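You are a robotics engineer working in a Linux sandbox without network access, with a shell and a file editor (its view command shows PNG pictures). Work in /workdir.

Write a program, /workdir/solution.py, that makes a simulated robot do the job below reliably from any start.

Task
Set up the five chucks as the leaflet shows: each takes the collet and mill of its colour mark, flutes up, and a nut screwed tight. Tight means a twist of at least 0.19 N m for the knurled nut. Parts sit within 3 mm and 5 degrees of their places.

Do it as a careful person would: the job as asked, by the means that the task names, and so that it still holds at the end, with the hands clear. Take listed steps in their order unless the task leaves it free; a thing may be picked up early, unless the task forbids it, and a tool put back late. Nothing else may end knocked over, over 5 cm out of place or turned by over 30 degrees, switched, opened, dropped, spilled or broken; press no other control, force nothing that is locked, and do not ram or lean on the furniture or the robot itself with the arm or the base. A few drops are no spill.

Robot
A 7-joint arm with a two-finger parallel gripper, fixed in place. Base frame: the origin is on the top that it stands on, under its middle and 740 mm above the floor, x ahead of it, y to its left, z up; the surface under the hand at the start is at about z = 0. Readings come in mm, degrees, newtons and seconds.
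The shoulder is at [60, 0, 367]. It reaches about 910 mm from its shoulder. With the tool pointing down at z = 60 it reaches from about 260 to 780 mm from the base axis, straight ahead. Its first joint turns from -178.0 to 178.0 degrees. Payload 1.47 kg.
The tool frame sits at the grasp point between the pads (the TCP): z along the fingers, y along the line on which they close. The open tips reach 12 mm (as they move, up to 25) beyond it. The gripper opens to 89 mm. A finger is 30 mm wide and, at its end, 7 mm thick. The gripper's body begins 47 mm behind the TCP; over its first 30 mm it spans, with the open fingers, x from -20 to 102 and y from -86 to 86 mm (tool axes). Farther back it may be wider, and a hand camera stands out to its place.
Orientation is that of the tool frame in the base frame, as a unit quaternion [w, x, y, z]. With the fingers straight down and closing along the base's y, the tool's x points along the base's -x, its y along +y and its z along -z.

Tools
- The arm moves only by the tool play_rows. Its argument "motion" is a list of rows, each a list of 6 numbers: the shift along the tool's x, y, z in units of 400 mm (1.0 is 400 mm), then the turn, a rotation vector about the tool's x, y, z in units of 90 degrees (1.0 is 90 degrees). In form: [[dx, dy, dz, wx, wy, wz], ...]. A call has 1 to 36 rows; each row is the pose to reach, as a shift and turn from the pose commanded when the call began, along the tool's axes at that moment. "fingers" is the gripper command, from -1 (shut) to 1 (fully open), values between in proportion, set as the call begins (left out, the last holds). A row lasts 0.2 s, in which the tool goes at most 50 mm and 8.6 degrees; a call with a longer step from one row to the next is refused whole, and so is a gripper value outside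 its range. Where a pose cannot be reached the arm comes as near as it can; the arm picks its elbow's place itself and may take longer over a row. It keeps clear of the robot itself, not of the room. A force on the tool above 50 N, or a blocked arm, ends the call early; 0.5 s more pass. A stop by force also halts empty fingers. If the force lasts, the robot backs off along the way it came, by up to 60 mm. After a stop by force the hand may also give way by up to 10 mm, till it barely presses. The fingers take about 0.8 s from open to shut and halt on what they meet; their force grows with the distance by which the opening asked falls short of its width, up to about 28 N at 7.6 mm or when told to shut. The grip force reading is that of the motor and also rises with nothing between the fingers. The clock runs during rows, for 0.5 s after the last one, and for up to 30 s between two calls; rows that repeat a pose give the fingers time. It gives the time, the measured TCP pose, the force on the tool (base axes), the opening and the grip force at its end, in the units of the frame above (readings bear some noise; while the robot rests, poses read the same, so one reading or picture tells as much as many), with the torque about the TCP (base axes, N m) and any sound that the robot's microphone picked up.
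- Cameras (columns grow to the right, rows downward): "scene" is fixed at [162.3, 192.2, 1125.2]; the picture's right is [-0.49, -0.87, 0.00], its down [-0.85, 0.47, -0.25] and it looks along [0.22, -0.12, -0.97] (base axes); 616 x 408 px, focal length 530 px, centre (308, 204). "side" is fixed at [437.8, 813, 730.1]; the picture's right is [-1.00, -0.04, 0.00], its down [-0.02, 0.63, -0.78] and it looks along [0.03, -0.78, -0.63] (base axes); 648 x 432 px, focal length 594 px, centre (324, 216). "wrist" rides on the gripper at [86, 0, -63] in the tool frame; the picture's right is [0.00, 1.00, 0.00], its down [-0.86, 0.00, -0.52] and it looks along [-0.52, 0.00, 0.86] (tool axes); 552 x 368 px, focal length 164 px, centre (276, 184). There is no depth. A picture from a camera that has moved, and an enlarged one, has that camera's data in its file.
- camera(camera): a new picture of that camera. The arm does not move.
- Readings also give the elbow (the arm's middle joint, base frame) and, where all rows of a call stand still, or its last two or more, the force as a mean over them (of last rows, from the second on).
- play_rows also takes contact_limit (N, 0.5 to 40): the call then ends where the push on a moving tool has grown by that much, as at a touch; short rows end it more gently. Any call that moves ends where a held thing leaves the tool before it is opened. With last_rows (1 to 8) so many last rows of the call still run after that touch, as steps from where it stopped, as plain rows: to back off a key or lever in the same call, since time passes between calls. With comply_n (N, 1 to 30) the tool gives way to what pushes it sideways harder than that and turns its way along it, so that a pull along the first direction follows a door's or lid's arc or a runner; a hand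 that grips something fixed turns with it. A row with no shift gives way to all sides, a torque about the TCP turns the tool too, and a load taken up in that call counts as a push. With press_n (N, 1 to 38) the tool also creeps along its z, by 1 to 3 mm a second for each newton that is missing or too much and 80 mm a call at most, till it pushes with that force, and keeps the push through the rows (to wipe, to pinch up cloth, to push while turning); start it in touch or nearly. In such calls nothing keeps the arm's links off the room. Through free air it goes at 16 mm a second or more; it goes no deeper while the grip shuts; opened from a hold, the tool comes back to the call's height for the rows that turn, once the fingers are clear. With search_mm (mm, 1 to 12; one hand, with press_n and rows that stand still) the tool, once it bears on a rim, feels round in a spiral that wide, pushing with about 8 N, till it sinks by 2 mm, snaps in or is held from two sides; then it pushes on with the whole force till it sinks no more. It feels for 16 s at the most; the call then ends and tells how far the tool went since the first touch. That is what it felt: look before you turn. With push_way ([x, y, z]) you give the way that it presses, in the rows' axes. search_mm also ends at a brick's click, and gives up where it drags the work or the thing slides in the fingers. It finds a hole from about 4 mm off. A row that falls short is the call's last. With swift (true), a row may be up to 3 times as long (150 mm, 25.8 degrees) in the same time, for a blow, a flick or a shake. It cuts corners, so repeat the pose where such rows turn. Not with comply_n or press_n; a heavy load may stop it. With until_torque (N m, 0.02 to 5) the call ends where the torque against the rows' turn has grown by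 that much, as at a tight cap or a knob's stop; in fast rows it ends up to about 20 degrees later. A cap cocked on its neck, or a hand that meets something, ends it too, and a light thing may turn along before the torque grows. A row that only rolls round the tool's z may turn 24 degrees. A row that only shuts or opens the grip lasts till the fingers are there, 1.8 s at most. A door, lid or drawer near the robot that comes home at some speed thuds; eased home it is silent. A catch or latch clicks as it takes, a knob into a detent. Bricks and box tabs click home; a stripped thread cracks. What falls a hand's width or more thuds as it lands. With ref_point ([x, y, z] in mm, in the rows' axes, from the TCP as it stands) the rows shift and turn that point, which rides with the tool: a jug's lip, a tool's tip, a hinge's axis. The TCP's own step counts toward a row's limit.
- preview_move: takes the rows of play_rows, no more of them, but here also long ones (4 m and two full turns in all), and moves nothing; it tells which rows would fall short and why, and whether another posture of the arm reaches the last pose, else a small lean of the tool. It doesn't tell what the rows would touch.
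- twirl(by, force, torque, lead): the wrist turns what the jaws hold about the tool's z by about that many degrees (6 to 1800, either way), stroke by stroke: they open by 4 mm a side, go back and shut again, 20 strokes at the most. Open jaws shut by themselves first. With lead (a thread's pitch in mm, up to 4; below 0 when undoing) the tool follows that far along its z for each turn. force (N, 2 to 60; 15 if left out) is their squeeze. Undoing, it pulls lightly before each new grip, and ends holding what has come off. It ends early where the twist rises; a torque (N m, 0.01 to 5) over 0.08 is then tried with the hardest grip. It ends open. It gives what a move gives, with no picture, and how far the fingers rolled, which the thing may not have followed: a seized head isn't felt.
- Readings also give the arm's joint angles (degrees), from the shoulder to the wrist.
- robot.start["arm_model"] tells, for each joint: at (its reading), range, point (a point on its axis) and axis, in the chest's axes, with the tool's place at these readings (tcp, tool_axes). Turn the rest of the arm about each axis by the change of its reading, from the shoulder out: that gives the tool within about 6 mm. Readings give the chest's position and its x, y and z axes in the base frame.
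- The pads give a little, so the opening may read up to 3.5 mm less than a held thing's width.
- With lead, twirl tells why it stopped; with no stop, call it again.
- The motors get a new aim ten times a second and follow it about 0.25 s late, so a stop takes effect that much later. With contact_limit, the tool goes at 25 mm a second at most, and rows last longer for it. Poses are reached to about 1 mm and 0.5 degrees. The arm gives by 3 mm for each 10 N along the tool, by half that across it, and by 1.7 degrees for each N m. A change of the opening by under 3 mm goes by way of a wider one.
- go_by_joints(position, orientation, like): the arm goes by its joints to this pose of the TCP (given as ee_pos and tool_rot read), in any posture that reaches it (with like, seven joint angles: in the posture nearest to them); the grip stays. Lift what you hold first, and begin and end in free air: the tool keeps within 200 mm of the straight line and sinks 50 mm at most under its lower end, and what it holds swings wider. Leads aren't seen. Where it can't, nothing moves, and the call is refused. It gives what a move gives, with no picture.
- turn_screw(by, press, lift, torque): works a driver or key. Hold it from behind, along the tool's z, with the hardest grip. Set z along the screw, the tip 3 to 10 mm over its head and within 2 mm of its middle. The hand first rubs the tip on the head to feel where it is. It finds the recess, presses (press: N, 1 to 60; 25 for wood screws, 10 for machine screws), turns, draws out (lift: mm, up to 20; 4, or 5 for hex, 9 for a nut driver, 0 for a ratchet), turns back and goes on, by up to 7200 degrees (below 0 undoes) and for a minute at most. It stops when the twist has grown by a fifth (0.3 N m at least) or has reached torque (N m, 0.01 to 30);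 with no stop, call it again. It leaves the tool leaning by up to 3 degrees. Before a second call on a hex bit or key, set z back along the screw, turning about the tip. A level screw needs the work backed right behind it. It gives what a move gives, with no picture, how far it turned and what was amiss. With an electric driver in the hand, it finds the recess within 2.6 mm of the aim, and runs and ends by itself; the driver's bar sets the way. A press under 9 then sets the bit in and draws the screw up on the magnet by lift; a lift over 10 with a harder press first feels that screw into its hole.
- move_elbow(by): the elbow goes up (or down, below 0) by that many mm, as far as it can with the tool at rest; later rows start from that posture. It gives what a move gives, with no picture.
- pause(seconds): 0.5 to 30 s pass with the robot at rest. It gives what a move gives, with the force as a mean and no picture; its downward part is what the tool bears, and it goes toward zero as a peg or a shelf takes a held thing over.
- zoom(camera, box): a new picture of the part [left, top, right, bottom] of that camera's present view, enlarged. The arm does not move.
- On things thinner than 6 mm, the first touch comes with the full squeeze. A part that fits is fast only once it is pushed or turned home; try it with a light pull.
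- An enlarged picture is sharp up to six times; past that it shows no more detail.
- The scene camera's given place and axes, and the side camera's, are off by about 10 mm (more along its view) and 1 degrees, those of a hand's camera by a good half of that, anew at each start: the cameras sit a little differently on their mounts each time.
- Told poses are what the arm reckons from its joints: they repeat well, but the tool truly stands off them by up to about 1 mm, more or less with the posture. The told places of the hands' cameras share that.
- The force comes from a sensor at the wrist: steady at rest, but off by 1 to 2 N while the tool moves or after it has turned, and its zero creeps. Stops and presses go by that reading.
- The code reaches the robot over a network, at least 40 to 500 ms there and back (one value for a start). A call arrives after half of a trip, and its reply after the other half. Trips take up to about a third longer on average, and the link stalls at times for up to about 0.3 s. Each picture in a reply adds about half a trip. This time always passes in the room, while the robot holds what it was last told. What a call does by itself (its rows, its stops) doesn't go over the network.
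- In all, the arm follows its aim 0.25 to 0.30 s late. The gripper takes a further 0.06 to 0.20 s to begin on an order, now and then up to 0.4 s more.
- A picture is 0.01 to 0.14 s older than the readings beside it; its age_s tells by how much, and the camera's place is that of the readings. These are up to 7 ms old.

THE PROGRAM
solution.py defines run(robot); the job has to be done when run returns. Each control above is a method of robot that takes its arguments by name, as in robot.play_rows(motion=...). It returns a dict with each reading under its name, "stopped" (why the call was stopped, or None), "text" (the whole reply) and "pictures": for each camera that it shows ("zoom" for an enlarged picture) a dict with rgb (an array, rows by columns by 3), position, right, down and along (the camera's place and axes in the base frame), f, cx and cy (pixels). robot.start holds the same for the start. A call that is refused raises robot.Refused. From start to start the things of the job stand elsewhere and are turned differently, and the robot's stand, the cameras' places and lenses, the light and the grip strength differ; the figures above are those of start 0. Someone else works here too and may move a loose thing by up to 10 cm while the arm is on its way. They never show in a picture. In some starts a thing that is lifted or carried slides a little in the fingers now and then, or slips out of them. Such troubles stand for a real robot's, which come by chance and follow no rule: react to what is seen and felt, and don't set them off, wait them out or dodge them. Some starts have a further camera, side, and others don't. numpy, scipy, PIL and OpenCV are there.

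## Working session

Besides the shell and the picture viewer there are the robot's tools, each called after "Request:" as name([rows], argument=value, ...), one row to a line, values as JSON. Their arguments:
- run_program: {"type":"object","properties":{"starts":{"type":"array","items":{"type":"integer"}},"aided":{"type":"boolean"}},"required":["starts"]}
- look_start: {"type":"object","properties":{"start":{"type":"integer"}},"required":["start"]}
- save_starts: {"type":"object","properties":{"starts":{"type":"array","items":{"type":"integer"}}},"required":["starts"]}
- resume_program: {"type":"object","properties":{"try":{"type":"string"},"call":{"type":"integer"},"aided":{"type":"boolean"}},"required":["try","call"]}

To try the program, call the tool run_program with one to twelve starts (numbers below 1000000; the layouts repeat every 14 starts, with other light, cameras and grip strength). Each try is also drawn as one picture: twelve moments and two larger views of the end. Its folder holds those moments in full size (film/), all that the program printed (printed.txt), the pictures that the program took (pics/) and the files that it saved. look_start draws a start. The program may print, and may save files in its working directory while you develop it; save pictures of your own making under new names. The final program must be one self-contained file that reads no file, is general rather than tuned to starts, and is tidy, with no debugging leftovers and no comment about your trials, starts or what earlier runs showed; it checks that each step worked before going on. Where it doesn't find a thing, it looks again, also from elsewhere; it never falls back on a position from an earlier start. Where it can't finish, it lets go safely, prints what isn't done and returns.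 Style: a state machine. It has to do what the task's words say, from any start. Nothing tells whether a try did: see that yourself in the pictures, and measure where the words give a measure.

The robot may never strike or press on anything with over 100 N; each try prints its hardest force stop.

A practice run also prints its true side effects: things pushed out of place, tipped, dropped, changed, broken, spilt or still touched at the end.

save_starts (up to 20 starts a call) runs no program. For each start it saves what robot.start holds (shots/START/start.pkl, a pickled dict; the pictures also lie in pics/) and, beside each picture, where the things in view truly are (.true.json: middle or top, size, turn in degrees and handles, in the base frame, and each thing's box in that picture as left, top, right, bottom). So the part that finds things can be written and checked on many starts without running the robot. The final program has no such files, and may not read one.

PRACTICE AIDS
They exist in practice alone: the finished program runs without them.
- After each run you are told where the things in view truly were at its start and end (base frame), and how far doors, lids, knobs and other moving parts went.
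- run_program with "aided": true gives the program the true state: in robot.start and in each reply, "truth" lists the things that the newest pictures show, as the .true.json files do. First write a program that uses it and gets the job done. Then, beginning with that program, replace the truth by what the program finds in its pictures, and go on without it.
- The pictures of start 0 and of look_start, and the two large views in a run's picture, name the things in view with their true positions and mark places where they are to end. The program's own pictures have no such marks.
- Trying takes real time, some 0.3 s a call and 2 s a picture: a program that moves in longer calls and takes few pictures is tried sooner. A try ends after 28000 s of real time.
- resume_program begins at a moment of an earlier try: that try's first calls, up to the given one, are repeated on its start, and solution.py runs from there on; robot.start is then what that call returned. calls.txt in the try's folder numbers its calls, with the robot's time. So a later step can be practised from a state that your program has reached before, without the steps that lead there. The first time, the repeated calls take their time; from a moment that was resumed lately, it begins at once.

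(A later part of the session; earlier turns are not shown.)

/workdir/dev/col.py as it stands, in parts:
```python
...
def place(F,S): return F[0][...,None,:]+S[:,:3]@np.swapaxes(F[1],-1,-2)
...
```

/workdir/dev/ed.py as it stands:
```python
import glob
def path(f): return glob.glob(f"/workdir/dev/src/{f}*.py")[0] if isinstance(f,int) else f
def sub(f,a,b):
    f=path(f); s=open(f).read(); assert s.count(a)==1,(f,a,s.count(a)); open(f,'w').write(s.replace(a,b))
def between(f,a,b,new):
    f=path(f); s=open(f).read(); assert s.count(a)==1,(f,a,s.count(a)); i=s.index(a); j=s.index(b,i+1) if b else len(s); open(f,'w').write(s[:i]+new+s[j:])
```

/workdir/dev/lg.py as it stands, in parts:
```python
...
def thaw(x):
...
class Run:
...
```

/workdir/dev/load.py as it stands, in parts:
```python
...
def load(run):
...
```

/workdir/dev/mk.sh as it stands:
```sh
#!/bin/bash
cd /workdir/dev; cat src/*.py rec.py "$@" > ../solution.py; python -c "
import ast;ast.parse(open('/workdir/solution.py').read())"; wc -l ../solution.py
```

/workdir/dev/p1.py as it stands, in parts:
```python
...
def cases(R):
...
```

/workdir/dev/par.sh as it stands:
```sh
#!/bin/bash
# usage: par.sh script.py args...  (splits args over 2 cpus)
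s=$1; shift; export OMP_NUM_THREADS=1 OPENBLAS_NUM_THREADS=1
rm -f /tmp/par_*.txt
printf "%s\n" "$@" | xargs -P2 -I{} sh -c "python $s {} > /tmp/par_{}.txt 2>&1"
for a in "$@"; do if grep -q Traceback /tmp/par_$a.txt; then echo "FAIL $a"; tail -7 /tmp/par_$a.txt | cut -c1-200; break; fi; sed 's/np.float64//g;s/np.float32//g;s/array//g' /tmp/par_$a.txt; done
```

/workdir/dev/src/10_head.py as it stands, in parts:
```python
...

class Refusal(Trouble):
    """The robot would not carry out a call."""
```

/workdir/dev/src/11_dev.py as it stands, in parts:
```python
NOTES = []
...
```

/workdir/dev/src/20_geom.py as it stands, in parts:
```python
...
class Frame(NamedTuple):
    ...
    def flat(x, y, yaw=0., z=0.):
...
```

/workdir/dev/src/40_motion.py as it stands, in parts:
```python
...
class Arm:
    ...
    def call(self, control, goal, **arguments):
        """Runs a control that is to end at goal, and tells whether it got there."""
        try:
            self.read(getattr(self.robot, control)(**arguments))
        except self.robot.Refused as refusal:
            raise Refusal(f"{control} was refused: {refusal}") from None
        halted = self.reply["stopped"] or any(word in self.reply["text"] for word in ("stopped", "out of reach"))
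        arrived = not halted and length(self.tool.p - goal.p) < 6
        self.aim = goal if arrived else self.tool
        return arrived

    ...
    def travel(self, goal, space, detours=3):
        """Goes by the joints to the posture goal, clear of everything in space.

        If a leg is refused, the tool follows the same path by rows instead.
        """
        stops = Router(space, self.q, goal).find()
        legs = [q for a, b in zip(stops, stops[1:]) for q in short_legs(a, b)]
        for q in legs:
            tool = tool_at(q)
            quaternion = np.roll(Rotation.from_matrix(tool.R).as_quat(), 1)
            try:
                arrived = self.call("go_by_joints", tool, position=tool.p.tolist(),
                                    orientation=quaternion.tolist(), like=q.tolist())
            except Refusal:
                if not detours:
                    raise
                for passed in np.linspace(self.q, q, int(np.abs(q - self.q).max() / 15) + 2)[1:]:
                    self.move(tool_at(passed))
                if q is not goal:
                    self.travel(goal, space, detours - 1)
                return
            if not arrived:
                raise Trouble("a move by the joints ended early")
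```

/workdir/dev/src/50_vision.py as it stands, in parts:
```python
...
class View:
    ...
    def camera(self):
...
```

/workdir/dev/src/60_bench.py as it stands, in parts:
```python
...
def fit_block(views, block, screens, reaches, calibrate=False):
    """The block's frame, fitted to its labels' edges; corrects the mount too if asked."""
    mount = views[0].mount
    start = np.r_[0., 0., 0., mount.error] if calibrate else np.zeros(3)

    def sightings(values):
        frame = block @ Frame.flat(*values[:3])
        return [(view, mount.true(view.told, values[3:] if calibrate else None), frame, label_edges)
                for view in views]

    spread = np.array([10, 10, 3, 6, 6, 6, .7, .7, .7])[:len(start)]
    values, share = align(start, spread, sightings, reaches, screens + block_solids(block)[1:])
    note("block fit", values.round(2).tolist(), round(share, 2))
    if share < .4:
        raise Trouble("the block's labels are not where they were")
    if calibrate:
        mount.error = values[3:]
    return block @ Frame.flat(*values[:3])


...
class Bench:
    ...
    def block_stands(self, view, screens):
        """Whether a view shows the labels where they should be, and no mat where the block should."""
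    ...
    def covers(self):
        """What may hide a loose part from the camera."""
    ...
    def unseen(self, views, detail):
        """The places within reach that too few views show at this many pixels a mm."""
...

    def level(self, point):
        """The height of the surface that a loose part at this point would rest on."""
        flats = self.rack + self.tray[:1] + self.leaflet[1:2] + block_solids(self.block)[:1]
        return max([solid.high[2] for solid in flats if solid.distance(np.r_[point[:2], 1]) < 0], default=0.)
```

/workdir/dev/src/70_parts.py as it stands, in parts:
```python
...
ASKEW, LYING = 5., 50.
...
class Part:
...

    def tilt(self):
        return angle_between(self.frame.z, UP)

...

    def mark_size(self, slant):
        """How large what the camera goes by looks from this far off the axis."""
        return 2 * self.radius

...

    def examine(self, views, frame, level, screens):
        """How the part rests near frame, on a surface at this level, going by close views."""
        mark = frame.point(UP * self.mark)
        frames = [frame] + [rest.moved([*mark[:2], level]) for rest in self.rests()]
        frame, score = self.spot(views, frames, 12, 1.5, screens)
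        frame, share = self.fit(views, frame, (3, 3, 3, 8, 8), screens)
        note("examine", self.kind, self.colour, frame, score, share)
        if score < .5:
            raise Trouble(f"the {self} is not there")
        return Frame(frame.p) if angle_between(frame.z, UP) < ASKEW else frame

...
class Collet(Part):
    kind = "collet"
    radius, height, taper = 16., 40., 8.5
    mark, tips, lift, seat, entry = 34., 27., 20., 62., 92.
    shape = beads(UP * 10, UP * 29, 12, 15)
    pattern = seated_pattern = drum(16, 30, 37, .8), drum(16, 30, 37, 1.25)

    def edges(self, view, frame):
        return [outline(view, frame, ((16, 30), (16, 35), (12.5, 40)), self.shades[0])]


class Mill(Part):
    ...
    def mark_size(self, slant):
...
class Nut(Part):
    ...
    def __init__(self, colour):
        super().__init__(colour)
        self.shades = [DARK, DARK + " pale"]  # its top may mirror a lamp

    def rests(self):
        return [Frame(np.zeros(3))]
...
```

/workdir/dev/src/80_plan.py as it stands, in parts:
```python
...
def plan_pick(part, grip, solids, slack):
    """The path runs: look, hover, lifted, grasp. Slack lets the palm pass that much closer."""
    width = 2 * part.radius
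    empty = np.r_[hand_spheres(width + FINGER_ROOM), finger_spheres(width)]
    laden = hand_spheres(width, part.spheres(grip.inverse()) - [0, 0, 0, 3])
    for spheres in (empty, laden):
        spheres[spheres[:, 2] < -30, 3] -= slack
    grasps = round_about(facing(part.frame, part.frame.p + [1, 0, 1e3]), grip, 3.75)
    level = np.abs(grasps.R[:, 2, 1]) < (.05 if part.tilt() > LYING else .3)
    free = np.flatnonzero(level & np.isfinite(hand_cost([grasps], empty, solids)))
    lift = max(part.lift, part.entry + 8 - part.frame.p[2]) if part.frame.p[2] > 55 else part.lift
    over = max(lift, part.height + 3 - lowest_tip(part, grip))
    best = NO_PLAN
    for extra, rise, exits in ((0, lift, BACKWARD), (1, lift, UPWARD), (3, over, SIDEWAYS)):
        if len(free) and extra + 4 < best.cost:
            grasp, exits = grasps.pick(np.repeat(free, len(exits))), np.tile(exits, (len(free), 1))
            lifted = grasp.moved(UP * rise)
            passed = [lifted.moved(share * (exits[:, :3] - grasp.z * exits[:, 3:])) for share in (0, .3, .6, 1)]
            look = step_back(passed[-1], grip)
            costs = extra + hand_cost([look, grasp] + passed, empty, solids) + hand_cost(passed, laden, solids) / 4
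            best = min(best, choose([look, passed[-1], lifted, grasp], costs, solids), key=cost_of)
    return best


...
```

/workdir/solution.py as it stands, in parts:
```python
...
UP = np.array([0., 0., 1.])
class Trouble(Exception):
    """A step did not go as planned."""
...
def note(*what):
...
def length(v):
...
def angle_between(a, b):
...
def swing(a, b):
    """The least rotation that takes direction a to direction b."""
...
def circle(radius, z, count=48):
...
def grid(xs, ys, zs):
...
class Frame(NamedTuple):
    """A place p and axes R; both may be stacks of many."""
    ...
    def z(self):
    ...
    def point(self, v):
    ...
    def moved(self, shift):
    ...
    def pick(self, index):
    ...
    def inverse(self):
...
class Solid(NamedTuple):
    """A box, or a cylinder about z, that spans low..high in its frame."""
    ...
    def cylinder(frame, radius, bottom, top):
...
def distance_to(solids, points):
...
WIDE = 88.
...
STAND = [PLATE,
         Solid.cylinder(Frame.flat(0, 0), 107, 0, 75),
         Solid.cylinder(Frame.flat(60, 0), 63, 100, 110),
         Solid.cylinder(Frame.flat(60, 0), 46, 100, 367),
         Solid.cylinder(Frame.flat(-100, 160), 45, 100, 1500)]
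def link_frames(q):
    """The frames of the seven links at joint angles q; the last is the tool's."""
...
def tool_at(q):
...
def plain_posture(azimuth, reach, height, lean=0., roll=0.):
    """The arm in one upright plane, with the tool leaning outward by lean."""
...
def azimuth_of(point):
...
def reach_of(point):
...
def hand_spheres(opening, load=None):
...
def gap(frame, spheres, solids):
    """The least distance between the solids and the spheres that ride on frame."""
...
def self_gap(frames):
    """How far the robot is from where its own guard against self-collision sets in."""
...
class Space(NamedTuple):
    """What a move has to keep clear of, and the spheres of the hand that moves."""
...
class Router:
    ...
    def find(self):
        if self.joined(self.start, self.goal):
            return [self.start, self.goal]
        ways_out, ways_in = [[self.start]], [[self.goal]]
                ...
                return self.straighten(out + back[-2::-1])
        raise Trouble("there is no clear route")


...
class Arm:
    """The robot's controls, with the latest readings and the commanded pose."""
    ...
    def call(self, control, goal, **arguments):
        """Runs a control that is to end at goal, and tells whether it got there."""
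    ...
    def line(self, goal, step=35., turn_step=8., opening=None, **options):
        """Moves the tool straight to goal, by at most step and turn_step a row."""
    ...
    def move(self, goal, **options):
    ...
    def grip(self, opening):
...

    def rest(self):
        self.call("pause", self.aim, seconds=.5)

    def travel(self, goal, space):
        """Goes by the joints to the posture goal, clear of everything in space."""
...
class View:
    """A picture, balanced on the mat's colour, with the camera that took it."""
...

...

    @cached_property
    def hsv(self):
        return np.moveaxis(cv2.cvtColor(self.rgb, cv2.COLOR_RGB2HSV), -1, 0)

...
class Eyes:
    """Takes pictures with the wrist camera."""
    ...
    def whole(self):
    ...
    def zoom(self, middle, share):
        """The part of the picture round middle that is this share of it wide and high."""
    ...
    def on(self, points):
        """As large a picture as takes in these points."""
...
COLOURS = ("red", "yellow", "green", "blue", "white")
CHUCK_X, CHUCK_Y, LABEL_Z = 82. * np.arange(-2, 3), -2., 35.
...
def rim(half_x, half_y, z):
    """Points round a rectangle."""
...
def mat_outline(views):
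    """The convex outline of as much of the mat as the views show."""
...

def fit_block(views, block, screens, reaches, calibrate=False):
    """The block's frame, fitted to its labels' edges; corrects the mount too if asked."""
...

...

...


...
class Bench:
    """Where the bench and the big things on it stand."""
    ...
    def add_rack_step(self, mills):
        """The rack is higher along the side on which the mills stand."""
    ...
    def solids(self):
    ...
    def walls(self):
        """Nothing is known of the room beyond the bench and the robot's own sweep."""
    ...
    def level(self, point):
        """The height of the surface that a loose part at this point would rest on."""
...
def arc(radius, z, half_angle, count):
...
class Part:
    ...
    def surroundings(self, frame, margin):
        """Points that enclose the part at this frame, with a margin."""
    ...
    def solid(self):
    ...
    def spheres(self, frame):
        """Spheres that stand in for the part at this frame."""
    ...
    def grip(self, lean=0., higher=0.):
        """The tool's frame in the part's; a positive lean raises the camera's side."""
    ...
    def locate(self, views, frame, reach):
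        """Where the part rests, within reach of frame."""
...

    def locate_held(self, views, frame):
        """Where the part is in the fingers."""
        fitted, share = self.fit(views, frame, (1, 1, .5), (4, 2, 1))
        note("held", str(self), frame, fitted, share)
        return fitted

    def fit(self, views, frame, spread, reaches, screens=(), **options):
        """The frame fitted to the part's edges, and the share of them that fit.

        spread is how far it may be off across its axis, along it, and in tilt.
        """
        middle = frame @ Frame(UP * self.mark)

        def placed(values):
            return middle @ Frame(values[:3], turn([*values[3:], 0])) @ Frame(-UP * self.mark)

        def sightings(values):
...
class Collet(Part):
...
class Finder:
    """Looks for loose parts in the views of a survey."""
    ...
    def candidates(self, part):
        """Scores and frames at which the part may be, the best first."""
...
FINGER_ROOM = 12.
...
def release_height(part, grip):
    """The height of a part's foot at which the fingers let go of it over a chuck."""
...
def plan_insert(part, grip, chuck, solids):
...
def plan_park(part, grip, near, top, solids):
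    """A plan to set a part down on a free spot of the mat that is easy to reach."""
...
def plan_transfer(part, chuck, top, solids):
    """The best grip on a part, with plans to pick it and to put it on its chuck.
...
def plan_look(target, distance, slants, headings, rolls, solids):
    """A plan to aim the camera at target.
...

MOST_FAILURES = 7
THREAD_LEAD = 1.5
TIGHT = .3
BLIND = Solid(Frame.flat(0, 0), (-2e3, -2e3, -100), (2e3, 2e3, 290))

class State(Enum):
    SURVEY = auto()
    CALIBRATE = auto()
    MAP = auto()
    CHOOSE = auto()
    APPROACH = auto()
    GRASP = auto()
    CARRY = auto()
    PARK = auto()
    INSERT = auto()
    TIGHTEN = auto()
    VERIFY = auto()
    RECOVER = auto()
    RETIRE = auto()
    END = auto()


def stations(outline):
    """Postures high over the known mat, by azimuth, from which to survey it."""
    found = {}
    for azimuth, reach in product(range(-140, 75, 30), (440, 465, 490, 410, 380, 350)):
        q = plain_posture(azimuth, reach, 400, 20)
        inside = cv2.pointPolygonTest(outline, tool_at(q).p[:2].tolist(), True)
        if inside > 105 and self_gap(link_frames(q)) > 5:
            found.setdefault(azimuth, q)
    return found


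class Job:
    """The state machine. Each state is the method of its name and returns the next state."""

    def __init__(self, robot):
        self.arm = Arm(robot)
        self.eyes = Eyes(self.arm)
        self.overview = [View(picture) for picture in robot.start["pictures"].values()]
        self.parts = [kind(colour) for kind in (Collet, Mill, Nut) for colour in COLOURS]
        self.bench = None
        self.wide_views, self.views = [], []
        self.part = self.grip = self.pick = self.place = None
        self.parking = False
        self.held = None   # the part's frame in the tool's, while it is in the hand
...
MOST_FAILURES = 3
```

```bash
cd /workdir/dev && python - <<'E'
from ed import *
between(70,"    def locate_held(self","    def examine(",'''    def locate_held(self, views, frame):
        """Where the part is in the fingers, in which it may have slid."""
        shifts = np.arange(-20, 10)
        scores = self.score(views, Frame(frame.p + np.outer(shifts, UP), np.tile(frame.R, (len(shifts), 1, 1))))
        slid = min(shifts[scores > scores.max() - .2], key=abs)
        fitted, share = self.fit(views, frame.moved(UP * slid), (1, 1, .01, .01, .01))
        if length(fitted.p - frame.p) > 2.5:
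            fitted, share = self.fit(views, fitted, (4, 4, 4, 5, 5))
        note("held", self.kind, self.colour, frame, fitted, slid, scores.max(), share)
        return fitted if share > .4 else frame

    def seated(self, views):
        """Whether the views show the part at its frame on the chuck."""
        return length(self.locate(views, self.frame, 5).p - self.frame.p) < 3.5

''')
sub(70,"    pattern = seated_pattern = drum","    pattern = drum")
between(70,"    @cached_property\n    def seated_pattern","    def mark_size(self, slant):\n        return np.minimum",'''    def seated(self, views):
        """On the chuck only the band's upper edge stands out; the lower one merges with the collet."""
        pattern = [np.concatenate([arc(self.radius, z, 40, 5) for z in zs]) for zs in ((44, 47, 50), (56, 58, 60))]
        score = self.score(views, self.frame, pattern=pattern)
        note("seated", self.colour, score)
        return score > .1

''')
between(90,"class State(Enum):",None,'''class State(Enum):
    SURVEY = auto()
    CALIBRATE = auto()
    MAP = auto()
    SEARCH = auto()
    CHOOSE = auto()
    APPROACH = auto()
    GRASP = auto()
    CARRY = auto()
    INSERT = auto()
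    TIGHTEN = auto()
    VERIFY = auto()
    PARK = auto()
    RECOVER = auto()
    RETIRE = auto()
    END = auto()


def stations(outline):
    """Postures high over the known mat, by azimuth, from which to survey it."""
    found = {}
    for azimuth, reach in product(range(-140, 75, 30), (440, 465, 490, 410, 380, 350)):
        q = plain_posture(azimuth, reach, 400, 20)
        inside = cv2.pointPolygonTest(outline, tool_at(q).p[:2].tolist(), True)
        if inside > 105 and self_gap(link_frames(q)) > 5:
            found.setdefault(azimuth, q)
    return found


def about(middle, step, count):
    """Choices that spread to both sides of the preferred one."""
    return middle + step * np.array(sorted(range(-count, count + 1), key=abs))


class Job:
    """The state machine. Each state is the method of its name and returns the next state."""

    def __init__(self, robot):
        self.arm = Arm(robot)
        self.eyes = Eyes(self.arm)
        self.overview = [View(picture) for picture in robot.start["pictures"].values()]
        self.parts = [kind(colour) for kind in (Collet, Mill, Nut) for colour in COLOURS]
        self.bench = None
        self.wide_views, self.views = [], []
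        self.searches = self.troubles = 0
        self.part = self.pick = self.place = None
        self.parking = False
        self.held = None   # the part's frame in the tool's, while it is in the hand
        self.way_out = []  # poses that lead the hand back into free air

    def run(self):
        state = State.SURVEY
        while state is not State.END:
            note("state", state.name, str(self.part))
            try:
                state = getattr(self, state.name.lower())()
            except Trouble as trouble:
                print(f"{state.name.lower()}: {trouble}")
                note("trouble", state.name, str(trouble))
                self.troubles += 1
                state = State.RECOVER if self.troubles < MOST_TROUBLES else State.RETIRE

    # -- moving and looking

    def things(self, without=None):
        parts = [part.solid() for part in self.parts if part.frame and part is not without]
        return self.bench.solids() + STAND + parts

    def obstacles(self):
        return self.things(self.part) + self.bench.walls()

    def go(self, posture):
        hand = hand_spheres(self.arm.opening, self.part.spheres(self.held) if self.held else None)
        self.arm.travel(posture, Space(self.things(), self.bench.walls(), hand) if self.bench else Space([BLIND], [], hand))

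    def look_at(self, points, distance, slants, headings, rolls):
        """A list with a view of the points, or with none; angles count from their azimuth."""
        azimuth = azimuth_of(points.mean(0))
        plan = plan_look(points, distance, slants, azimuth + headings, azimuth + rolls,
                         self.things() + self.bench.walls(), self.bench.covers()[:-1])
        if plan.path is None:
            return []
        try:
            self.go(plan.posture)
        except NoWay:
            return []
        return [self.eyes.on(points)]

    def sight(self):
        """Looks where the chosen part is now, and gives how far that is from where it was thought."""
        part = self.part
        expected, part.frame = part.frame, None
        part.frame = part.locate([self.eyes.on(part.surroundings(expected, 25))], expected, 15)
        return part.frame.point(UP * part.tips) - expected.point(UP * part.tips), angle_between(part.frame.z, expected.z)

    def back_out(self):
        while self.way_out:
            self.arm.move(self.way_out[-1], step=20)
            self.way_out.pop()

    def holding(self):
        return abs(self.arm.opening - 2 * self.part.radius + 1) < 4

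    def let_go(self, frame):
        self.part.frame, self.held = frame, None
        self.arm.grip(2 * self.part.radius + FINGER_ROOM - 2)

    def over(self, foot):
        """The tool's pose at which the held part stands upright with its foot there."""
        axes = swing((self.arm.aim @ self.held).z, UP) @ self.arm.aim.R
        return Frame(foot - axes @ self.held.p, axes)

    def lower(self, foot):
        """Lowers the held part until it touches or its foot is there; gives the foot's height."""
        arm = self.arm
        if (arm.aim @ self.held).p[2] < foot[2] + 12 or arm.line(self.over(foot + UP * 10), contact_limit=4):
            arm.line(self.over(foot), step=1.5, contact_limit=4)
        return (arm.tool @ self.held).p[2]

    # -- finding the parts

    def vacant(self, part, frame):
        return gap(frame, part.shape, [other.solid() for other in self.parts if other.frame]) > -4

    def look_closely(self, part, frame):
        """How the part rests near frame, going by views from two sides; None if it is not there."""
        points, views = part.surroundings(frame, 25), []
        points[:, 2] = np.maximum(points[:, 2], self.bench.level(frame.p) + 5)
        for heading in (-45, 45):
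            views += self.look_at(points, 200, about(30, 15, 2), about(heading, 20, 2), about(0, 30, 3))
        return part.examine(views, frame, self.bench.level(frame.point(UP * part.mark)), self.bench.covers()) if views else frame

    def find_parts(self, missing):
        """Takes clear sightings as they are, and looks closely at the doubtful ones."""
        finder = Finder(self.views, self.bench)
        nuts = finder.candidates(self.parts[-1])
        leads = {part: nuts if part.kind == "nut" else finder.candidates(part) for part in missing}
        note("leads", [(part.kind, part.colour, found[:6 if part.kind == "nut" else 3]) for part, found in leads.items()])
        for part in missing:
            score, frame = next((lead for lead in leads[part] if self.vacant(part, lead[1])), (0, None))
            if score > .55 and frame.z[2] > .99 and not part.failures:
                part.frame = frame
        for part in missing:
            for score, frame in [lead for lead in leads[part] if self.vacant(part, lead[1])][:2]:
                if part.frame is None and score > .35 / self.searches:
                    part.frame = self.look_closely(part, frame)

    # -- the states

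    def survey(self):
        """Sweeps the wrist camera over the whole bench."""
        if self.bench is None:
            self.arm.move(self.arm.aim.moved(UP * max(0, 380 - self.arm.tool.p[2])), opening=WIDE)
        self.wide_views, self.views, visited = [], [], []
        while True:
            ahead = {azimuth: q for azimuth, q in stations(mat_outline(self.overview + self.wide_views)).items()
                     if azimuth not in visited}
            if not ahead:
                return State.MAP if self.eyes.mount.error.any() else State.CALIBRATE
            visited.append(min(ahead, key=lambda azimuth: abs(azimuth - azimuth_of(self.arm.tool.p))))
            self.go(ahead[visited[-1]])
            if self.arm.opening < WIDE - 3 and not self.held:
                self.arm.grip(WIDE)
            self.wide_views.append(self.eyes.whole())
            self.views += [self.eyes.zoom((.5, row), .5) for row in (.27, .66)]

    def calibrate(self):
        """Finds how the wrist camera sits, by looking at the block from several sides."""
        self.bench = Bench(self.wide_views, self.views)
        block = self.bench.block
        labels = block.points(grid((-220, 220), (-80, -10), [LABEL_Z]))
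        views = []
        for slant, heading, roll in ((0, 0, 85), (35, 90, 40), (35, 0, 0), (-20, 0, 0), (35, -90, -40), (0, 0, -85)):
            views += self.look_at(labels, 290, about(slant, 10, 1), about(heading, 25, 2), about(roll, 15, 2))
        block = fit_block(self.views, block, self.bench.screens, (12, 7, 4), calibrate=True)
        self.views += views
        block = fit_block(self.views, block, self.bench.screens, (14, 10, 7, 4), calibrate=True)
        fit_block(self.views, block, self.bench.screens, (2, 1.5), calibrate=True, least_share=.5)
        note('mount', self.eyes.mount.error)
        return State.MAP

    def map(self):
        """Works out where the fixtures are, and forgets where the loose parts were."""
        self.bench = bench = Bench(self.wide_views, self.views)
        for rack in bench.rack[:1]:
            corners = rack.frame.points(grid((-150, 150), (-80, 80), (20, 70)))
            for heading in (-30, 30):
                self.views += self.look_at(corners, 300, (40, 30, -40), about(heading, 20, 1), about(0, 30, 1))
        note('bench', bench.block, [s.frame for s in bench.leaflet[1:2] + bench.rack + bench.tray[:1]])
        for part in self.parts:
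            part.frame = bench.chuck(part.colour, part.frame.p[2]) if part.done else None
        self.searches = 0
        return State.SEARCH

    def search(self):
        """Looks at what has been seen least, more closely each time, and finds the loose parts."""
        self.searches += 1
        tried = []
        for _ in range(5):
            places = self.bench.unseen(self.views, .3 + .4 * self.searches)
            places = places[distance_to(tried, places) > 0]
            near = length(places[:, None] - places) < 150
            if not len(places) or near.sum(1).max() < 6:
                break
            patch = places[near[near.sum(1).argmax()]]
            tried.append(Solid.cylinder(Frame(patch.mean(0)), 110, -99, 99))
            self.views += self.look_at(np.r_[patch, patch.mean(0) + circle(120, 0, 6)], 330,
                                       about(20, 17, 2), about(0, 40, 2), about(0, 40, 2))
        missing = [part for part in self.parts if part.frame is None and not (self.held and part is self.part)]
        self.find_parts(missing)
        self.bench.add_rack_step([part for part in self.parts if part.kind == "mill" and part.frame])
        note("found", [(part.kind, part.colour, part.frame) for part in self.parts])
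        if self.searches < 3 and any(part.frame is None for part in missing if part.failures < MOST_FAILURES):
            return State.SEARCH
        return State.CARRY if self.held else State.CHOOSE

    def choose(self):
        """Takes the parts in the leaflet's order; one that gave trouble waits for the others of its kind."""
        given_up = {part.colour for part in self.parts if part.failures >= MOST_FAILURES and not part.done}
        waiting = [part for part in self.parts if not part.done and part.colour not in given_up]
        if not waiting:
            return State.RETIRE
        for part in waiting:
            if part.frame is None:
                part.failures += 2
                return State.SURVEY
        self.part = min((part for part in waiting if part.kind == waiting[0].kind),
                        key=lambda part: (part.failures, abs(reach_of(part.frame.p) - 450)))
        return State.APPROACH

    def approach(self):
        """Plans the transfer, goes to the part and looks where it is now."""
        part = self.part
        grip, self.pick, self.parking = plan_transfer(part, self.bench, self.obstacles())
        note("plan", grip, self.pick, self.parking)
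        self.arm.grip(2 * part.radius + FINGER_ROOM)
        self.go(self.pick.posture)
        shift, tilt = self.sight()
        if length(shift) > 8 or tilt > ASKEW:
            return State.APPROACH
        self.pick = self.pick._replace(path=[tool.moved(shift) for tool in self.pick.path])
        return State.GRASP

    def grasp(self):
        """Goes down round the part, closes on it and lifts it."""
        arm, part = self.arm, self.part
        _, hover, lifted, grasp = self.pick.path
        arm.move(hover)
        for back, tool in ((hover, lifted), (lifted, grasp)):
            self.way_out.append(back)
            if not arm.line(tool, contact_limit=5) and length(arm.tool.p - grasp.p) > 3:
                raise Trouble(f"the hand met something on its way to the {part}")
        shift, _ = self.sight()
        if length(shift) > 6:
            raise Trouble(f"the {part} has moved")
        self.way_out = [hover.moved(shift), lifted.moved(shift)]
        if length(shift) > .7:
            arm.line(arm.aim.moved(shift), contact_limit=5)
        arm.grip(0)
        if not self.holding():
            raise Trouble(f"the fingers did not close on the {part}")
        held = arm.tool.inverse() @ part.frame @ Frame(UP * part.tips)
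        held = Frame(held.p * [1, 0, 1], swing(held.z, held.z * [1, 0, 1]) @ held.R)
        self.held, part.frame = held @ Frame(-UP * part.tips), None
        self.back_out()
        return State.PARK if self.parking else State.CARRY

    def bring(self, plan):
        """Takes the held part to where a plan to set it down begins."""
        if plan.path is None:
            raise Trouble(f"the {self.part} cannot be set down as it is held")
        if self.holding():
            self.go(plan.posture)
        if not self.holding():
            raise Trouble(f"the {self.part} has left the fingers")

    def carry(self):
        """Takes the part over its chuck, and looks whether the block still stands there."""
        part = self.part
        self.place = plan_insert(part, self.held.inverse(), self.bench.chuck(part.colour), self.obstacles())
        note("place", self.place)
        self.bring(self.place)
        in_hand = Solid.cylinder(self.arm.tool @ self.held, part.radius + 3, -5, part.height)
        if self.bench.block_stands(self.eyes.zoom((.5, .35), .65), [in_hand]) or part.failures % 2:
            return State.INSERT
        print("carry: the block is not where it was")
        part.failures += 1
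        return State.SURVEY

    def aim_at_chuck(self):
        """Looks how the part sits in the hand and where its chuck's axis is; gives the latter."""
        part, chuck = self.part, self.bench.chuck(self.part.colour)
        view = self.eyes.on(np.r_[part.surroundings(self.arm.tool @ self.held, 10), chuck.points(circle(26, 95, 8))])
        self.held = view.tool.inverse() @ part.locate_held([view], view.tool @ self.held)
        if part.kind == "mill":
            collet, share = Collet(part.colour).fit([view], chuck.moved(UP * Collet.seat), (1, 1, .01, .01, .01))
            if share > .5 and length(collet.p[:2] - chuck.p[:2]) < 3:
                chuck = collet
        note("aim", self.held, chuck)
        return chuck.p * [1, 1, 0]

    def insert(self):
        """Lowers the part onto its chuck, feeling for the way in if it lands on the rim."""
        arm, part = self.arm, self.part
        axis = self.aim_at_chuck()
        home = release_height(part, self.held.inverse())
        self.way_out = [self.over(axis + UP * (part.entry + 22))]
        arm.move(self.way_out[0])
        depth = home - 2 * (home == part.seat)
        height = self.lower(axis + UP * depth)
        note("foot", height, home)
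        if height > home + 4:
            arm.feel_down(3 + part.failures)
            height = self.lower(np.r_[(arm.aim @ self.held).p[:2], depth])
            note("foot", height, home)
        if not self.holding():
            raise Trouble(f"the {part} has left the fingers")
        if height > max(home + 4, part.seat + 10):
            raise Trouble(f"the {part} does not go home")
        self.let_go(Frame(axis + UP * part.seat))
        return State.TIGHTEN if part.kind == "nut" else State.VERIFY

    def stroke(self, turned):
        """One turn of the hand with the nut; gives how far it went and the twist at its end."""
        arm, most = self.arm, self.place.stroke
        arm.grip(0)
        if not self.holding():
            raise Trouble(f"the fingers did not close on the {self.part}")
        idle, roll = arm.torque[2], 0.
        while roll < most - 3 and arm.torque[2] - idle < TIGHT:
            running = turned + roll < FREE_RUN - 10
            angle = min(most - roll, FREE_RUN - turned - roll if running else 120)
            went = arm.roll(angle, 23 if running else 5, THREAD_LEAD, until_torque=.2)
            roll += went
            note("stroke", turned + roll, arm.torque[2] - idle, arm.force)
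            while went < angle and roll < most and arm.torque[2] - idle < TIGHT:
                roll += arm.roll(3, 3, THREAD_LEAD)
                note("creep", turned + roll, arm.torque[2] - idle, arm.force)
        twist = arm.torque[2] - idle
        arm.grip(2 * self.part.radius + FINGER_ROOM - 2)
        return roll, twist

    def tighten(self):
        """Screws the nut down stroke by stroke, until the wrist feels that it is tight."""
        arm, part = self.arm, self.part
        start = Frame(part.frame.point(part.grip().p), swing(arm.aim.z, -UP) @ arm.aim.R)
        turned = 0.
        while turned < 2 * FREE_RUN:
            self.way_out = [start.moved(UP * 70)]
            arm.move(start.moved(-UP * THREAD_LEAD * turned / 360))
            roll, twist = self.stroke(turned)
            turned += roll
            if twist >= TIGHT:
                note("tight", turned, twist)
                part.frame = part.frame.moved(-UP * THREAD_LEAD * FREE_RUN / 360)
                self.way_out = [arm.aim.moved(UP * 70)]
                return State.VERIFY
            arm.roll(-roll, 23)
        raise Trouble(f"the {part} does not get tight")

    def verify(self):
        """Draws the hand back and looks whether the part sits as it should, if need be from the side."""
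        part = self.part
        self.back_out()
        points = part.surroundings(part.frame, 15)
        if not part.seated([self.eyes.on(points)]):
            views = self.look_at(points, 220, about(45, 10, 1), about(0, 30, 3), about(0, 30, 3))
            if not (views and part.seated(views)):
                part.frame = self.look_closely(part, part.frame)
                raise Trouble(f"the {part} does not sit right")
        part.done = True
        return State.CHOOSE

    def park(self):
        """Stands the part on the mat, to be gripped anew."""
        plan = plan_park(self.part, self.held.inverse(), self.arm.tool.p, self.bench, self.obstacles())
        self.bring(plan)
        foot = (plan.path[-1] @ self.held).p
        self.way_out = [self.over(foot + UP * 50)]
        self.arm.move(self.way_out[0])
        self.lower(foot - UP * 4)
        self.let_go(Frame(foot))
        self.back_out()
        return State.APPROACH if self.parking else State.CHOOSE

    def recover(self):
        """Gets the hand back into free air after a step has failed."""
        if self.part is None:
            return State.SURVEY
        self.part.failures += 1
        self.arm.rest()
        if self.held and self.holding():
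            self.back_out()
            return State.CARRY if self.part.failures % 3 and not self.parking else State.PARK
        self.let_go(self.part.frame)
        self.back_out()
        return State.CHOOSE if self.part.frame else State.SURVEY

    def retire(self):
        """Sets down what is still held, takes the hand clear and tells what is left undone."""
        try:
            if self.held:
                self.way_out = [self.arm.aim]
                self.lower((self.arm.aim @ self.held).p * [1, 1, 0] - UP * 4)
                self.let_go(None)
            self.back_out()
            self.go(plain_posture(azimuth_of(self.arm.tool.p), 440, 400, 20))
            note("end view", self.eyes.on(self.bench.block.points(grid((-220, 220), (-70, 70), (35, 150)))) and 0)
        except Trouble as trouble:
            print(f"retire: {trouble}")
        for part in self.parts:
            if not part.done:
                print(f"not done: the {part}")
        return State.END


def run(robot):
    Job(robot).run()
''')
sub(90,"MOST_FAILURES = 7\n","MOST_FAILURES = 9    # with one part\nMOST_TROUBLES = 40   # in all\nFREE_RUN = 1000.     # a nut runs down freely for nearly three turns\n")
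sub(10,'''class Refusal(Trouble):
    """The robot would not carry out a call."""''','''class NoWay(Trouble):
    """A move was not begun, as no way was found for it."""''')
sub(40,'raise Refusal(','raise NoWay(')
sub(40,'except Refusal:','except NoWay:')
sub(40,'raise Trouble("there is no clear route")','raise NoWay("there is no clear route")')
sub(40,'''    def rest(self):''','''    def feel_down(self, width):
        """Presses down and feels round in a spiral until what is held sinks in."""
        self.call("play_rows", self.aim, motion=[[0] * 6] * 10, press_n=5, search_mm=min(width, 8),
                  push_way=(-UP @ self.aim.R).tolist())
        self.aim = self.tool

    def rest(self):''')
sub(60,"reaches, calibrate=False):","reaches, calibrate=False, least_share=.1):")
sub(60,"if share < .4:","if share < least_share:")
sub(70,'''        if score < .5:
            raise Trouble(f"the {self} is not there")
''','''        if score < .5:
            return None
''')
sub(70,"going by close views.","going by close views; None if it does not.")
sub(70,"        return length(self.locate(views, self.frame, 5).p - self.frame.p) < 3.5\n",'''        fitted, _ = self.fit(views, self.frame, (3, 3, .01, .01, .01))
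        note("seated", self.colour, self.score(views, fitted), fitted.p - self.frame.p)
        return self.score(views, fitted) > self.least_score and length(fitted.p - self.frame.p) < 3.5
''')
E
./mk.sh; python -m pyflakes ../solution.py 2>/dev/null | head; grep -n "tools\b" /dev/null; python - <<'E'
import sys; sys.argv=['x']
from f1 import *
for s in ['010_7','010_4']:
    R=Run(s); W,V,T=survey(R); B=Bench(W,V)
    for d in (.7,1.1,1.5):
        U=B.unseen(V,d); print(s,d,len(U),len(B.unseen([],d)) if 0 else '')
    places=B.unseen(V,.7); tried=[]
    for _ in range(5):
        places = places[distance_to(tried, places) > 0]; near = length(places[:, None] - places) < 150
        patch = places[near[near.sum(1).argmax()]]; tried.append(Solid.cylinder(Frame(patch.mean(0)), 160, -99, 99)); a=azimuth_of(patch.mean(0)); t=time.time()
        pl=plan_look(np.r_[patch, patch.mean(0) + circle(120, 0, 6)],330,about(20,17,2),a+about(0,40,2),a+about(0,40,2),B.solids()+STAND+B.walls(),B.covers()[:-1])
        print(len(patch),patch.mean(0),round(pl.cost,1),pl.posture,round(time.time()-t,1))
E
```

```text
2005 ../solution.py
010_7 0.7 248 
010_7 1.1 521 
010_7 1.5 671 
72 [546.8 572.9  20. ] 0.9 [ 49.6  21.2  -0.4 128.   -2.2  -9.2   2. ] 0.1
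52 [  77.6 -313.3   20. ] 10.8 [-121.8  -55.2   14.5  172.9   38.6   56.1  -86.5] 0.1
31 [823.4 -63.7  20. ] 15.9 [ 23.1  45.9  -8.1  80.3 -49.2  51.9  47. ] 0.0
28 [ 339.7 -528.1   20. ] 3.1 [-97.4   4.6  35.  133.8  -6.8  19.5   5. ] 0.1
26 [-120.6 -146.4   20. ] 16.6 [-142.2  -55.6    1.2  169.9    1.2   59.7   -1. ] 0.1
010_4 0.7 244 
010_4 1.1 551 
010_4 1.5 684 
71 [554.5 578.4  20. ] 0.7 [ 49.5  22.5   0.1 125.9   1.1  -8.4  -1. ] 0.1
67 [  74.4 -297.2   20. ] 12.1 [-105.2  -37.5   18.2  159.9   14.6   51.   -11.5] 0.0
29 [818.1 -67.5  20. ] 15.6 [ 24.6  45.1 -10.3  81.9 -47.9  50.8  47. ] 0.0
29 [-124.3 -149.2   20. ] 17.3 [-75.1 -19.   12.3 163.  -31.9  69.2  90.5] 0.0
26 [ 338.1 -529.5   20. ] 2.9 [-54.4   3.9  -7.8 133.8   1.4  19.4  -1. ] 0.0
```

```bash
cd /workdir/dev && python - <<'E'
from ed import *
sub(60,'''    def level(self, point):''','''    def headroom(self):
        """The space in which loose parts may stand unknown."""
        return [solid._replace(high=(*solid.high[:2], z)) for solid, z in zip([self.top] + self.rack, (50, 100))]

    def level(self, point):''')
between(90,"    def go(self, posture):","        if plan.path is None:\n            return []",'''    def go(self, posture):
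        hand = hand_spheres(self.arm.opening, self.part.spheres(self.held) if self.held else None)
        if self.bench:
            self.arm.travel(posture, Space(self.things(), self.bench.walls() + self.bench.headroom(), hand))
        else:
            self.arm.travel(posture, Space([BLIND], [], hand))

    def look_at(self, points, distance, slants, headings, rolls):
        """A list with a view of the points, or with none; angles count from their azimuth."""
        azimuth, bench = azimuth_of(points.mean(0)), self.bench
        plan = plan_look(points, distance, slants, azimuth + headings, azimuth + rolls,
                         self.things() + bench.walls() + bench.headroom(), bench.covers()[:-1])
''')
sub(90,'''            self.arm.move(self.way_out[-1], step=20)
            self.way_out.pop()
''','''            tool = self.way_out.pop()
            if not self.arm.line(tool, step=20):
                self.arm.move(tool, step=20)
''')
sub(90,"if part.done else None","if part.on_chuck() else None")
sub(70,"    def tilt(self):",'''    def on_chuck(self):
        return self.frame is not None and self.frame.p[2] > 55 and self.tilt() < LYING

    def tilt(self):''')
sub(80,"if part.frame.p[2] > 55 else","if part.on_chuck() else")
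sub(70,"        self.shades = [DARK, DARK + \" pale\"]  # its top may mirror a lamp\n","        self.shades = [DARK, DARK + \" pale\"]  # its top may mirror a lamp\n        self.turned = 0.\n")
between(70,"    def seated(self, views):\n        \"\"\"Whether","    def examine(",'''    def seated(self, views, seat):
        """Whether the views show the part at its seat on the chuck."""
        fitted, share = self.fit(views, seat, (3, 3, .01, .01, .01))
        note("seated", self.colour, self.score(views, fitted), share, fitted.p - seat.p)
        return self.score(views, fitted) > .35 and share > .35 and length(fitted.p - seat.p) < 3.5

''')
sub(70,"    def seated(self, views):","    def seated(self, views, seat):")
sub(70,"score = self.score(views, self.frame, pattern=pattern)","score = self.score(views, seat, pattern=pattern)")
sub(90,"    def find_parts(self, missing):",'''    def seen_on_chuck(self, part):
        seat = self.bench.chuck(part.colour, part.seat)
        views = self.look_at(part.surroundings(seat, 15), 260, about(30, 8, 1), about(0, 30, 3), about(0, 30, 3))
        return bool(views) and part.seated(views, seat)

    def find_parts(self, missing):''')
sub(90,'''                    part.frame = self.look_closely(part, frame)

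''','''                    part.frame = self.look_closely(part, frame)
            if part.frame is None and part is self.part and self.seen_on_chuck(part):
                part.frame, part.done = self.bench.chuck(part.colour, part.seat), part.kind != "nut"

''')
sub(90,'''        part = self.part
        grip, self.pick, self.parking = plan''','''        part = self.part
        if part.kind == "nut" and part.on_chuck():
            return State.RETURN
        grip, self.pick, self.parking = plan''')
sub(90,"State.RETURN","State.RESUME")
sub(90,"    TIGHTEN = auto()\n","    RESUME = auto()\n    TIGHTEN = auto()\n")
between(90,"        if self.bench.block_stands(","    def aim_at_chuck",'''        self.block_doubted = not (self.block_doubted or self.bench.block_stands(self.eyes.zoom((.5, .35), .65), [in_hand]))
        return State.SURVEY if self.block_doubted else State.INSERT

''')
sub(90,"        self.parking = False\n","        self.parking = self.block_doubted = False\n")
between(90,'''        if height > home + 4:
''',"    def stroke(",'''        if height > home + 4 and self.holding():
            arm.feel_down(3 + part.failures)
            height = self.lower(np.r_[(arm.aim @ self.held).p[:2], depth])
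            note("foot", height, home)
        if height > max(home + 4, part.seat + 10) and self.holding():
            raise Trouble(f"the {part} does not go home")
        part.done = part.kind == "mill" and self.holding() and abs(height - part.seat) < 2.5
        self.let_go(Frame(axis + UP * part.seat))
        return State.TIGHTEN if part.kind == "nut" else State.VERIFY

    def resume(self):
        """Goes back to a nut that is on its chuck but not yet tight."""
        part = self.part
        self.place = plan_insert(part, part.grip(), self.bench.chuck(part.colour), self.obstacles())
        if self.place.path is None:
            raise Trouble(f"the hand cannot get at the {part}")
        self.arm.grip(2 * part.radius + FINGER_ROOM - 2)
        self.go(self.place.posture)
        return State.TIGHTEN

''')
between(90,"    def stroke(","    def park(",'''    def stroke(self):
        """One turn of the hand with the nut; gives how far it went and the twist at its end."""
        arm, most = self.arm, self.place.stroke
        idle, roll = arm.torque[2], 0.
        while roll < most - 3 and arm.torque[2] - idle < TIGHT:
            free = FREE_RUN - self.part.turned - roll
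            angle = min(most - roll, free if free > 10 else 120)
            went = arm.roll(angle, 23 if free > 10 else 5, THREAD_LEAD, until_torque=.2)
            roll += went
            note("stroke", self.part.turned + roll, arm.torque[2] - idle, arm.force)
            while went < angle and roll < most and arm.torque[2] - idle < TIGHT:
                arm.roll(3, 3, THREAD_LEAD)
                roll += 3
                note("creep", self.part.turned + roll, arm.torque[2] - idle, arm.force)
        return roll, arm.torque[2] - idle

    def tighten(self):
        """Screws the nut down by one stroke, and goes on until the wrist feels that it is tight."""
        arm, part = self.arm, self.part
        part.frame = self.bench.chuck(part.colour, part.seat - THREAD_LEAD * min(part.turned / 360, 3))
        start = Frame(part.frame.point(part.grip().p), self.place.path[-1].R)
        self.way_out = [start.moved(UP * 70)]
        arm.move(start, contact_limit=8)
        arm.grip(0)
        if not self.holding():
            part.frame = part.frame if part.turned else None
            raise Trouble(f"the {part} is not on its chuck")
        roll, twist = self.stroke()
        if twist >= TIGHT and part.turned + roll < FREE_RUN / 2:
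            arm.roll(-roll - 20, 23, THREAD_LEAD)
            raise Trouble(f"the {part} binds before it is down")
        part.turned += roll
        self.let_go(part.frame)
        if twist >= TIGHT:
            note("tight", part.turned, twist)
            part.done, self.way_out = True, [arm.aim.moved(UP * 70)]
            return State.VERIFY
        arm.roll(-roll, 23)
        if part.turned > 2 * FREE_RUN:
            raise Trouble(f"the {part} does not get tight")
        return State.TIGHTEN

    def verify(self):
        """Draws the hand back. A part that was not felt to be home is looked at, if need be from the side."""
        part = self.part
        self.back_out()
        part.done = (part.done or part.seated([self.eyes.on(part.surroundings(part.frame, 15))], part.frame)
                     or self.seen_on_chuck(part))
        if not part.done:
            part.frame = self.look_closely(part, part.frame)
            raise Trouble(f"the {part} does not sit right")
        return State.CHOOSE

''')
sub(90,"Frame(patch.mean(0)), 110, -99, 99)","Frame(patch.mean(0)), 160, -99, 99)")
E
./mk.sh; cat > c5.py <<'E'
from p1 import *
for s in sys.argv[1:]:
    R=Run(s); o={}
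    for c in cases(R):
        p=c['part']
        if c['state']=='VERIFY':
            v=[R.view(c['i'])]; xy=c['frame'].p[:2]
            if p.kind!='nut': Mill(p.colour).seated(v,Frame.flat(*xy,z=62)); o.setdefault('mill|'+p.kind,[]).append('%s%.2f'%(p.colour[0],NOTES[-1][3]))
            if p.kind!='collet': Nut(p.colour).seated(v,Frame.flat(*xy,z=81)); o.setdefault('nut|'+p.kind,[]).append('%.2f/%.2f'%NOTES[-1][3:5])
    print(s,'  '.join(k+' '+' '.join(v) for k,v in o.items()))
E
./par.sh c5.py 010_4 010_3 010_13 010_2 010_7 010_8
```

```text
2035 ../solution.py
010_4 mill|collet r-0.60 b-0.04 y0.33 w0.05  mill|mill r0.91 b1.00 w0.86 y0.73  nut|mill 0.42/0.20 0.18/0.14 0.55/0.21 0.17/0.25  nut|nut 0.52/0.62 0.57/0.70 0.71/0.71 0.58/0.71
010_3 mill|collet g-2.44 y-0.86 r-0.67 w-1.02 b0.95  mill|mill r0.99 b0.78 g1.00 w0.81 y0.53  nut|mill 0.19/0.20 0.07/0.18 -0.11/0.13 0.35/0.19 0.16/0.17  nut|nut 0.42/0.65 0.51/0.62 0.24/0.78
010_13 mill|collet y-0.81 g-2.34 r-2.69 b-1.10
010_2 mill|collet g-2.38 b-1.12 y-0.93 r-2.69 w-2.29  mill|mill r0.99 b1.00 g0.93 w0.64 y0.54  nut|mill 0.28/0.19 0.05/0.25 0.01/0.28 0.12/0.15 0.06/0.37  nut|nut 0.30/0.61 0.27/0.73 0.36/0.61 -0.01/0.66 0.61/0.71
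010_7 mill|collet g-2.82 r-1.86 y-0.01 b-0.12 w-0.03  mill|mill r1.00 b1.00 g1.00 w0.95 y0.42  nut|mill 0.48/0.15 0.34/0.18 0.32/0.16 0.52/0.17 0.29/0.21  nut|nut 0.58/0.69 0.34/0.73 0.57/0.60 0.32/0.69 0.61/0.68
010_8 mill|collet r-0.82 w-2.26 g-0.08 b0.62 y1.00  mill|mill w0.87 g0.93 r0.95 b1.00 y0.56  nut|mill 0.18/0.23 0.30/0.21 -0.06/0.13 0.51/0.18 0.31/0.23  nut|nut 0.44/0.52 0.52/0.61 0.24/0.48 0.58/0.69 0.56/0.76
```

```bash
cd /workdir/dev && python - <<'E'
from ed import *
sub(70,"return self.score(views, fitted) > .35 and share > .35 and length","return share > .42 and length")
between(70,'        """On the chuck only the band','        pattern = [np',
'''        """The band merges with the collet, but seen steeply the flutes stand out against it."""
        views = [view for view in views if angle_between(view.camera.p - seat.point(UP * self.mark), UP) < 34]
''')
sub(70,"return score > .1","return score > .3")
sub(90,"260, about(30, 8, 1), about(0, 30, 3)","220, about(26, 5, 1), about(0, 30, 3)")
E
./mk.sh; cat > ev.py <<'E'
# summary of runs: python ev.py 011
from lg import *
import re
for d in sorted(glob.glob(f'/workdir/runs/{sys.argv[1]}_start*'),key=lambda d:int(d.split('start')[-1])):
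    name=os.path.basename(d); s=int(name.split('start')[-1])
    if not os.path.exists(d+'/log.pkl'): print(name,'no log'); continue
    D=pickle.load(open(d+'/log.pkl','rb')); N=thaw(D['notes']); L=D['log']
    tight=[(round(n[2]),round(n[3],2)) for n in N if n[1]=='tight']
    print(s,'L%d'%(s%14),'t',round(max(l['reply'].get('time',0) for l in L)),'surveys',sum(n[1:3]==['state','SURVEY'] for n in N),'searches',sum(n[1:3]==['state','SEARCH'] for n in N),'exam',sum(n[1]=='examine' for n in N),'feel',sum('search_mm' in l['kw'] for l in L),'ref',sum('refused' in l['reply'] for l in L),' '.join('%d/%.2f'%t for t in tight))
E
```

```text
2036 ../solution.py
```

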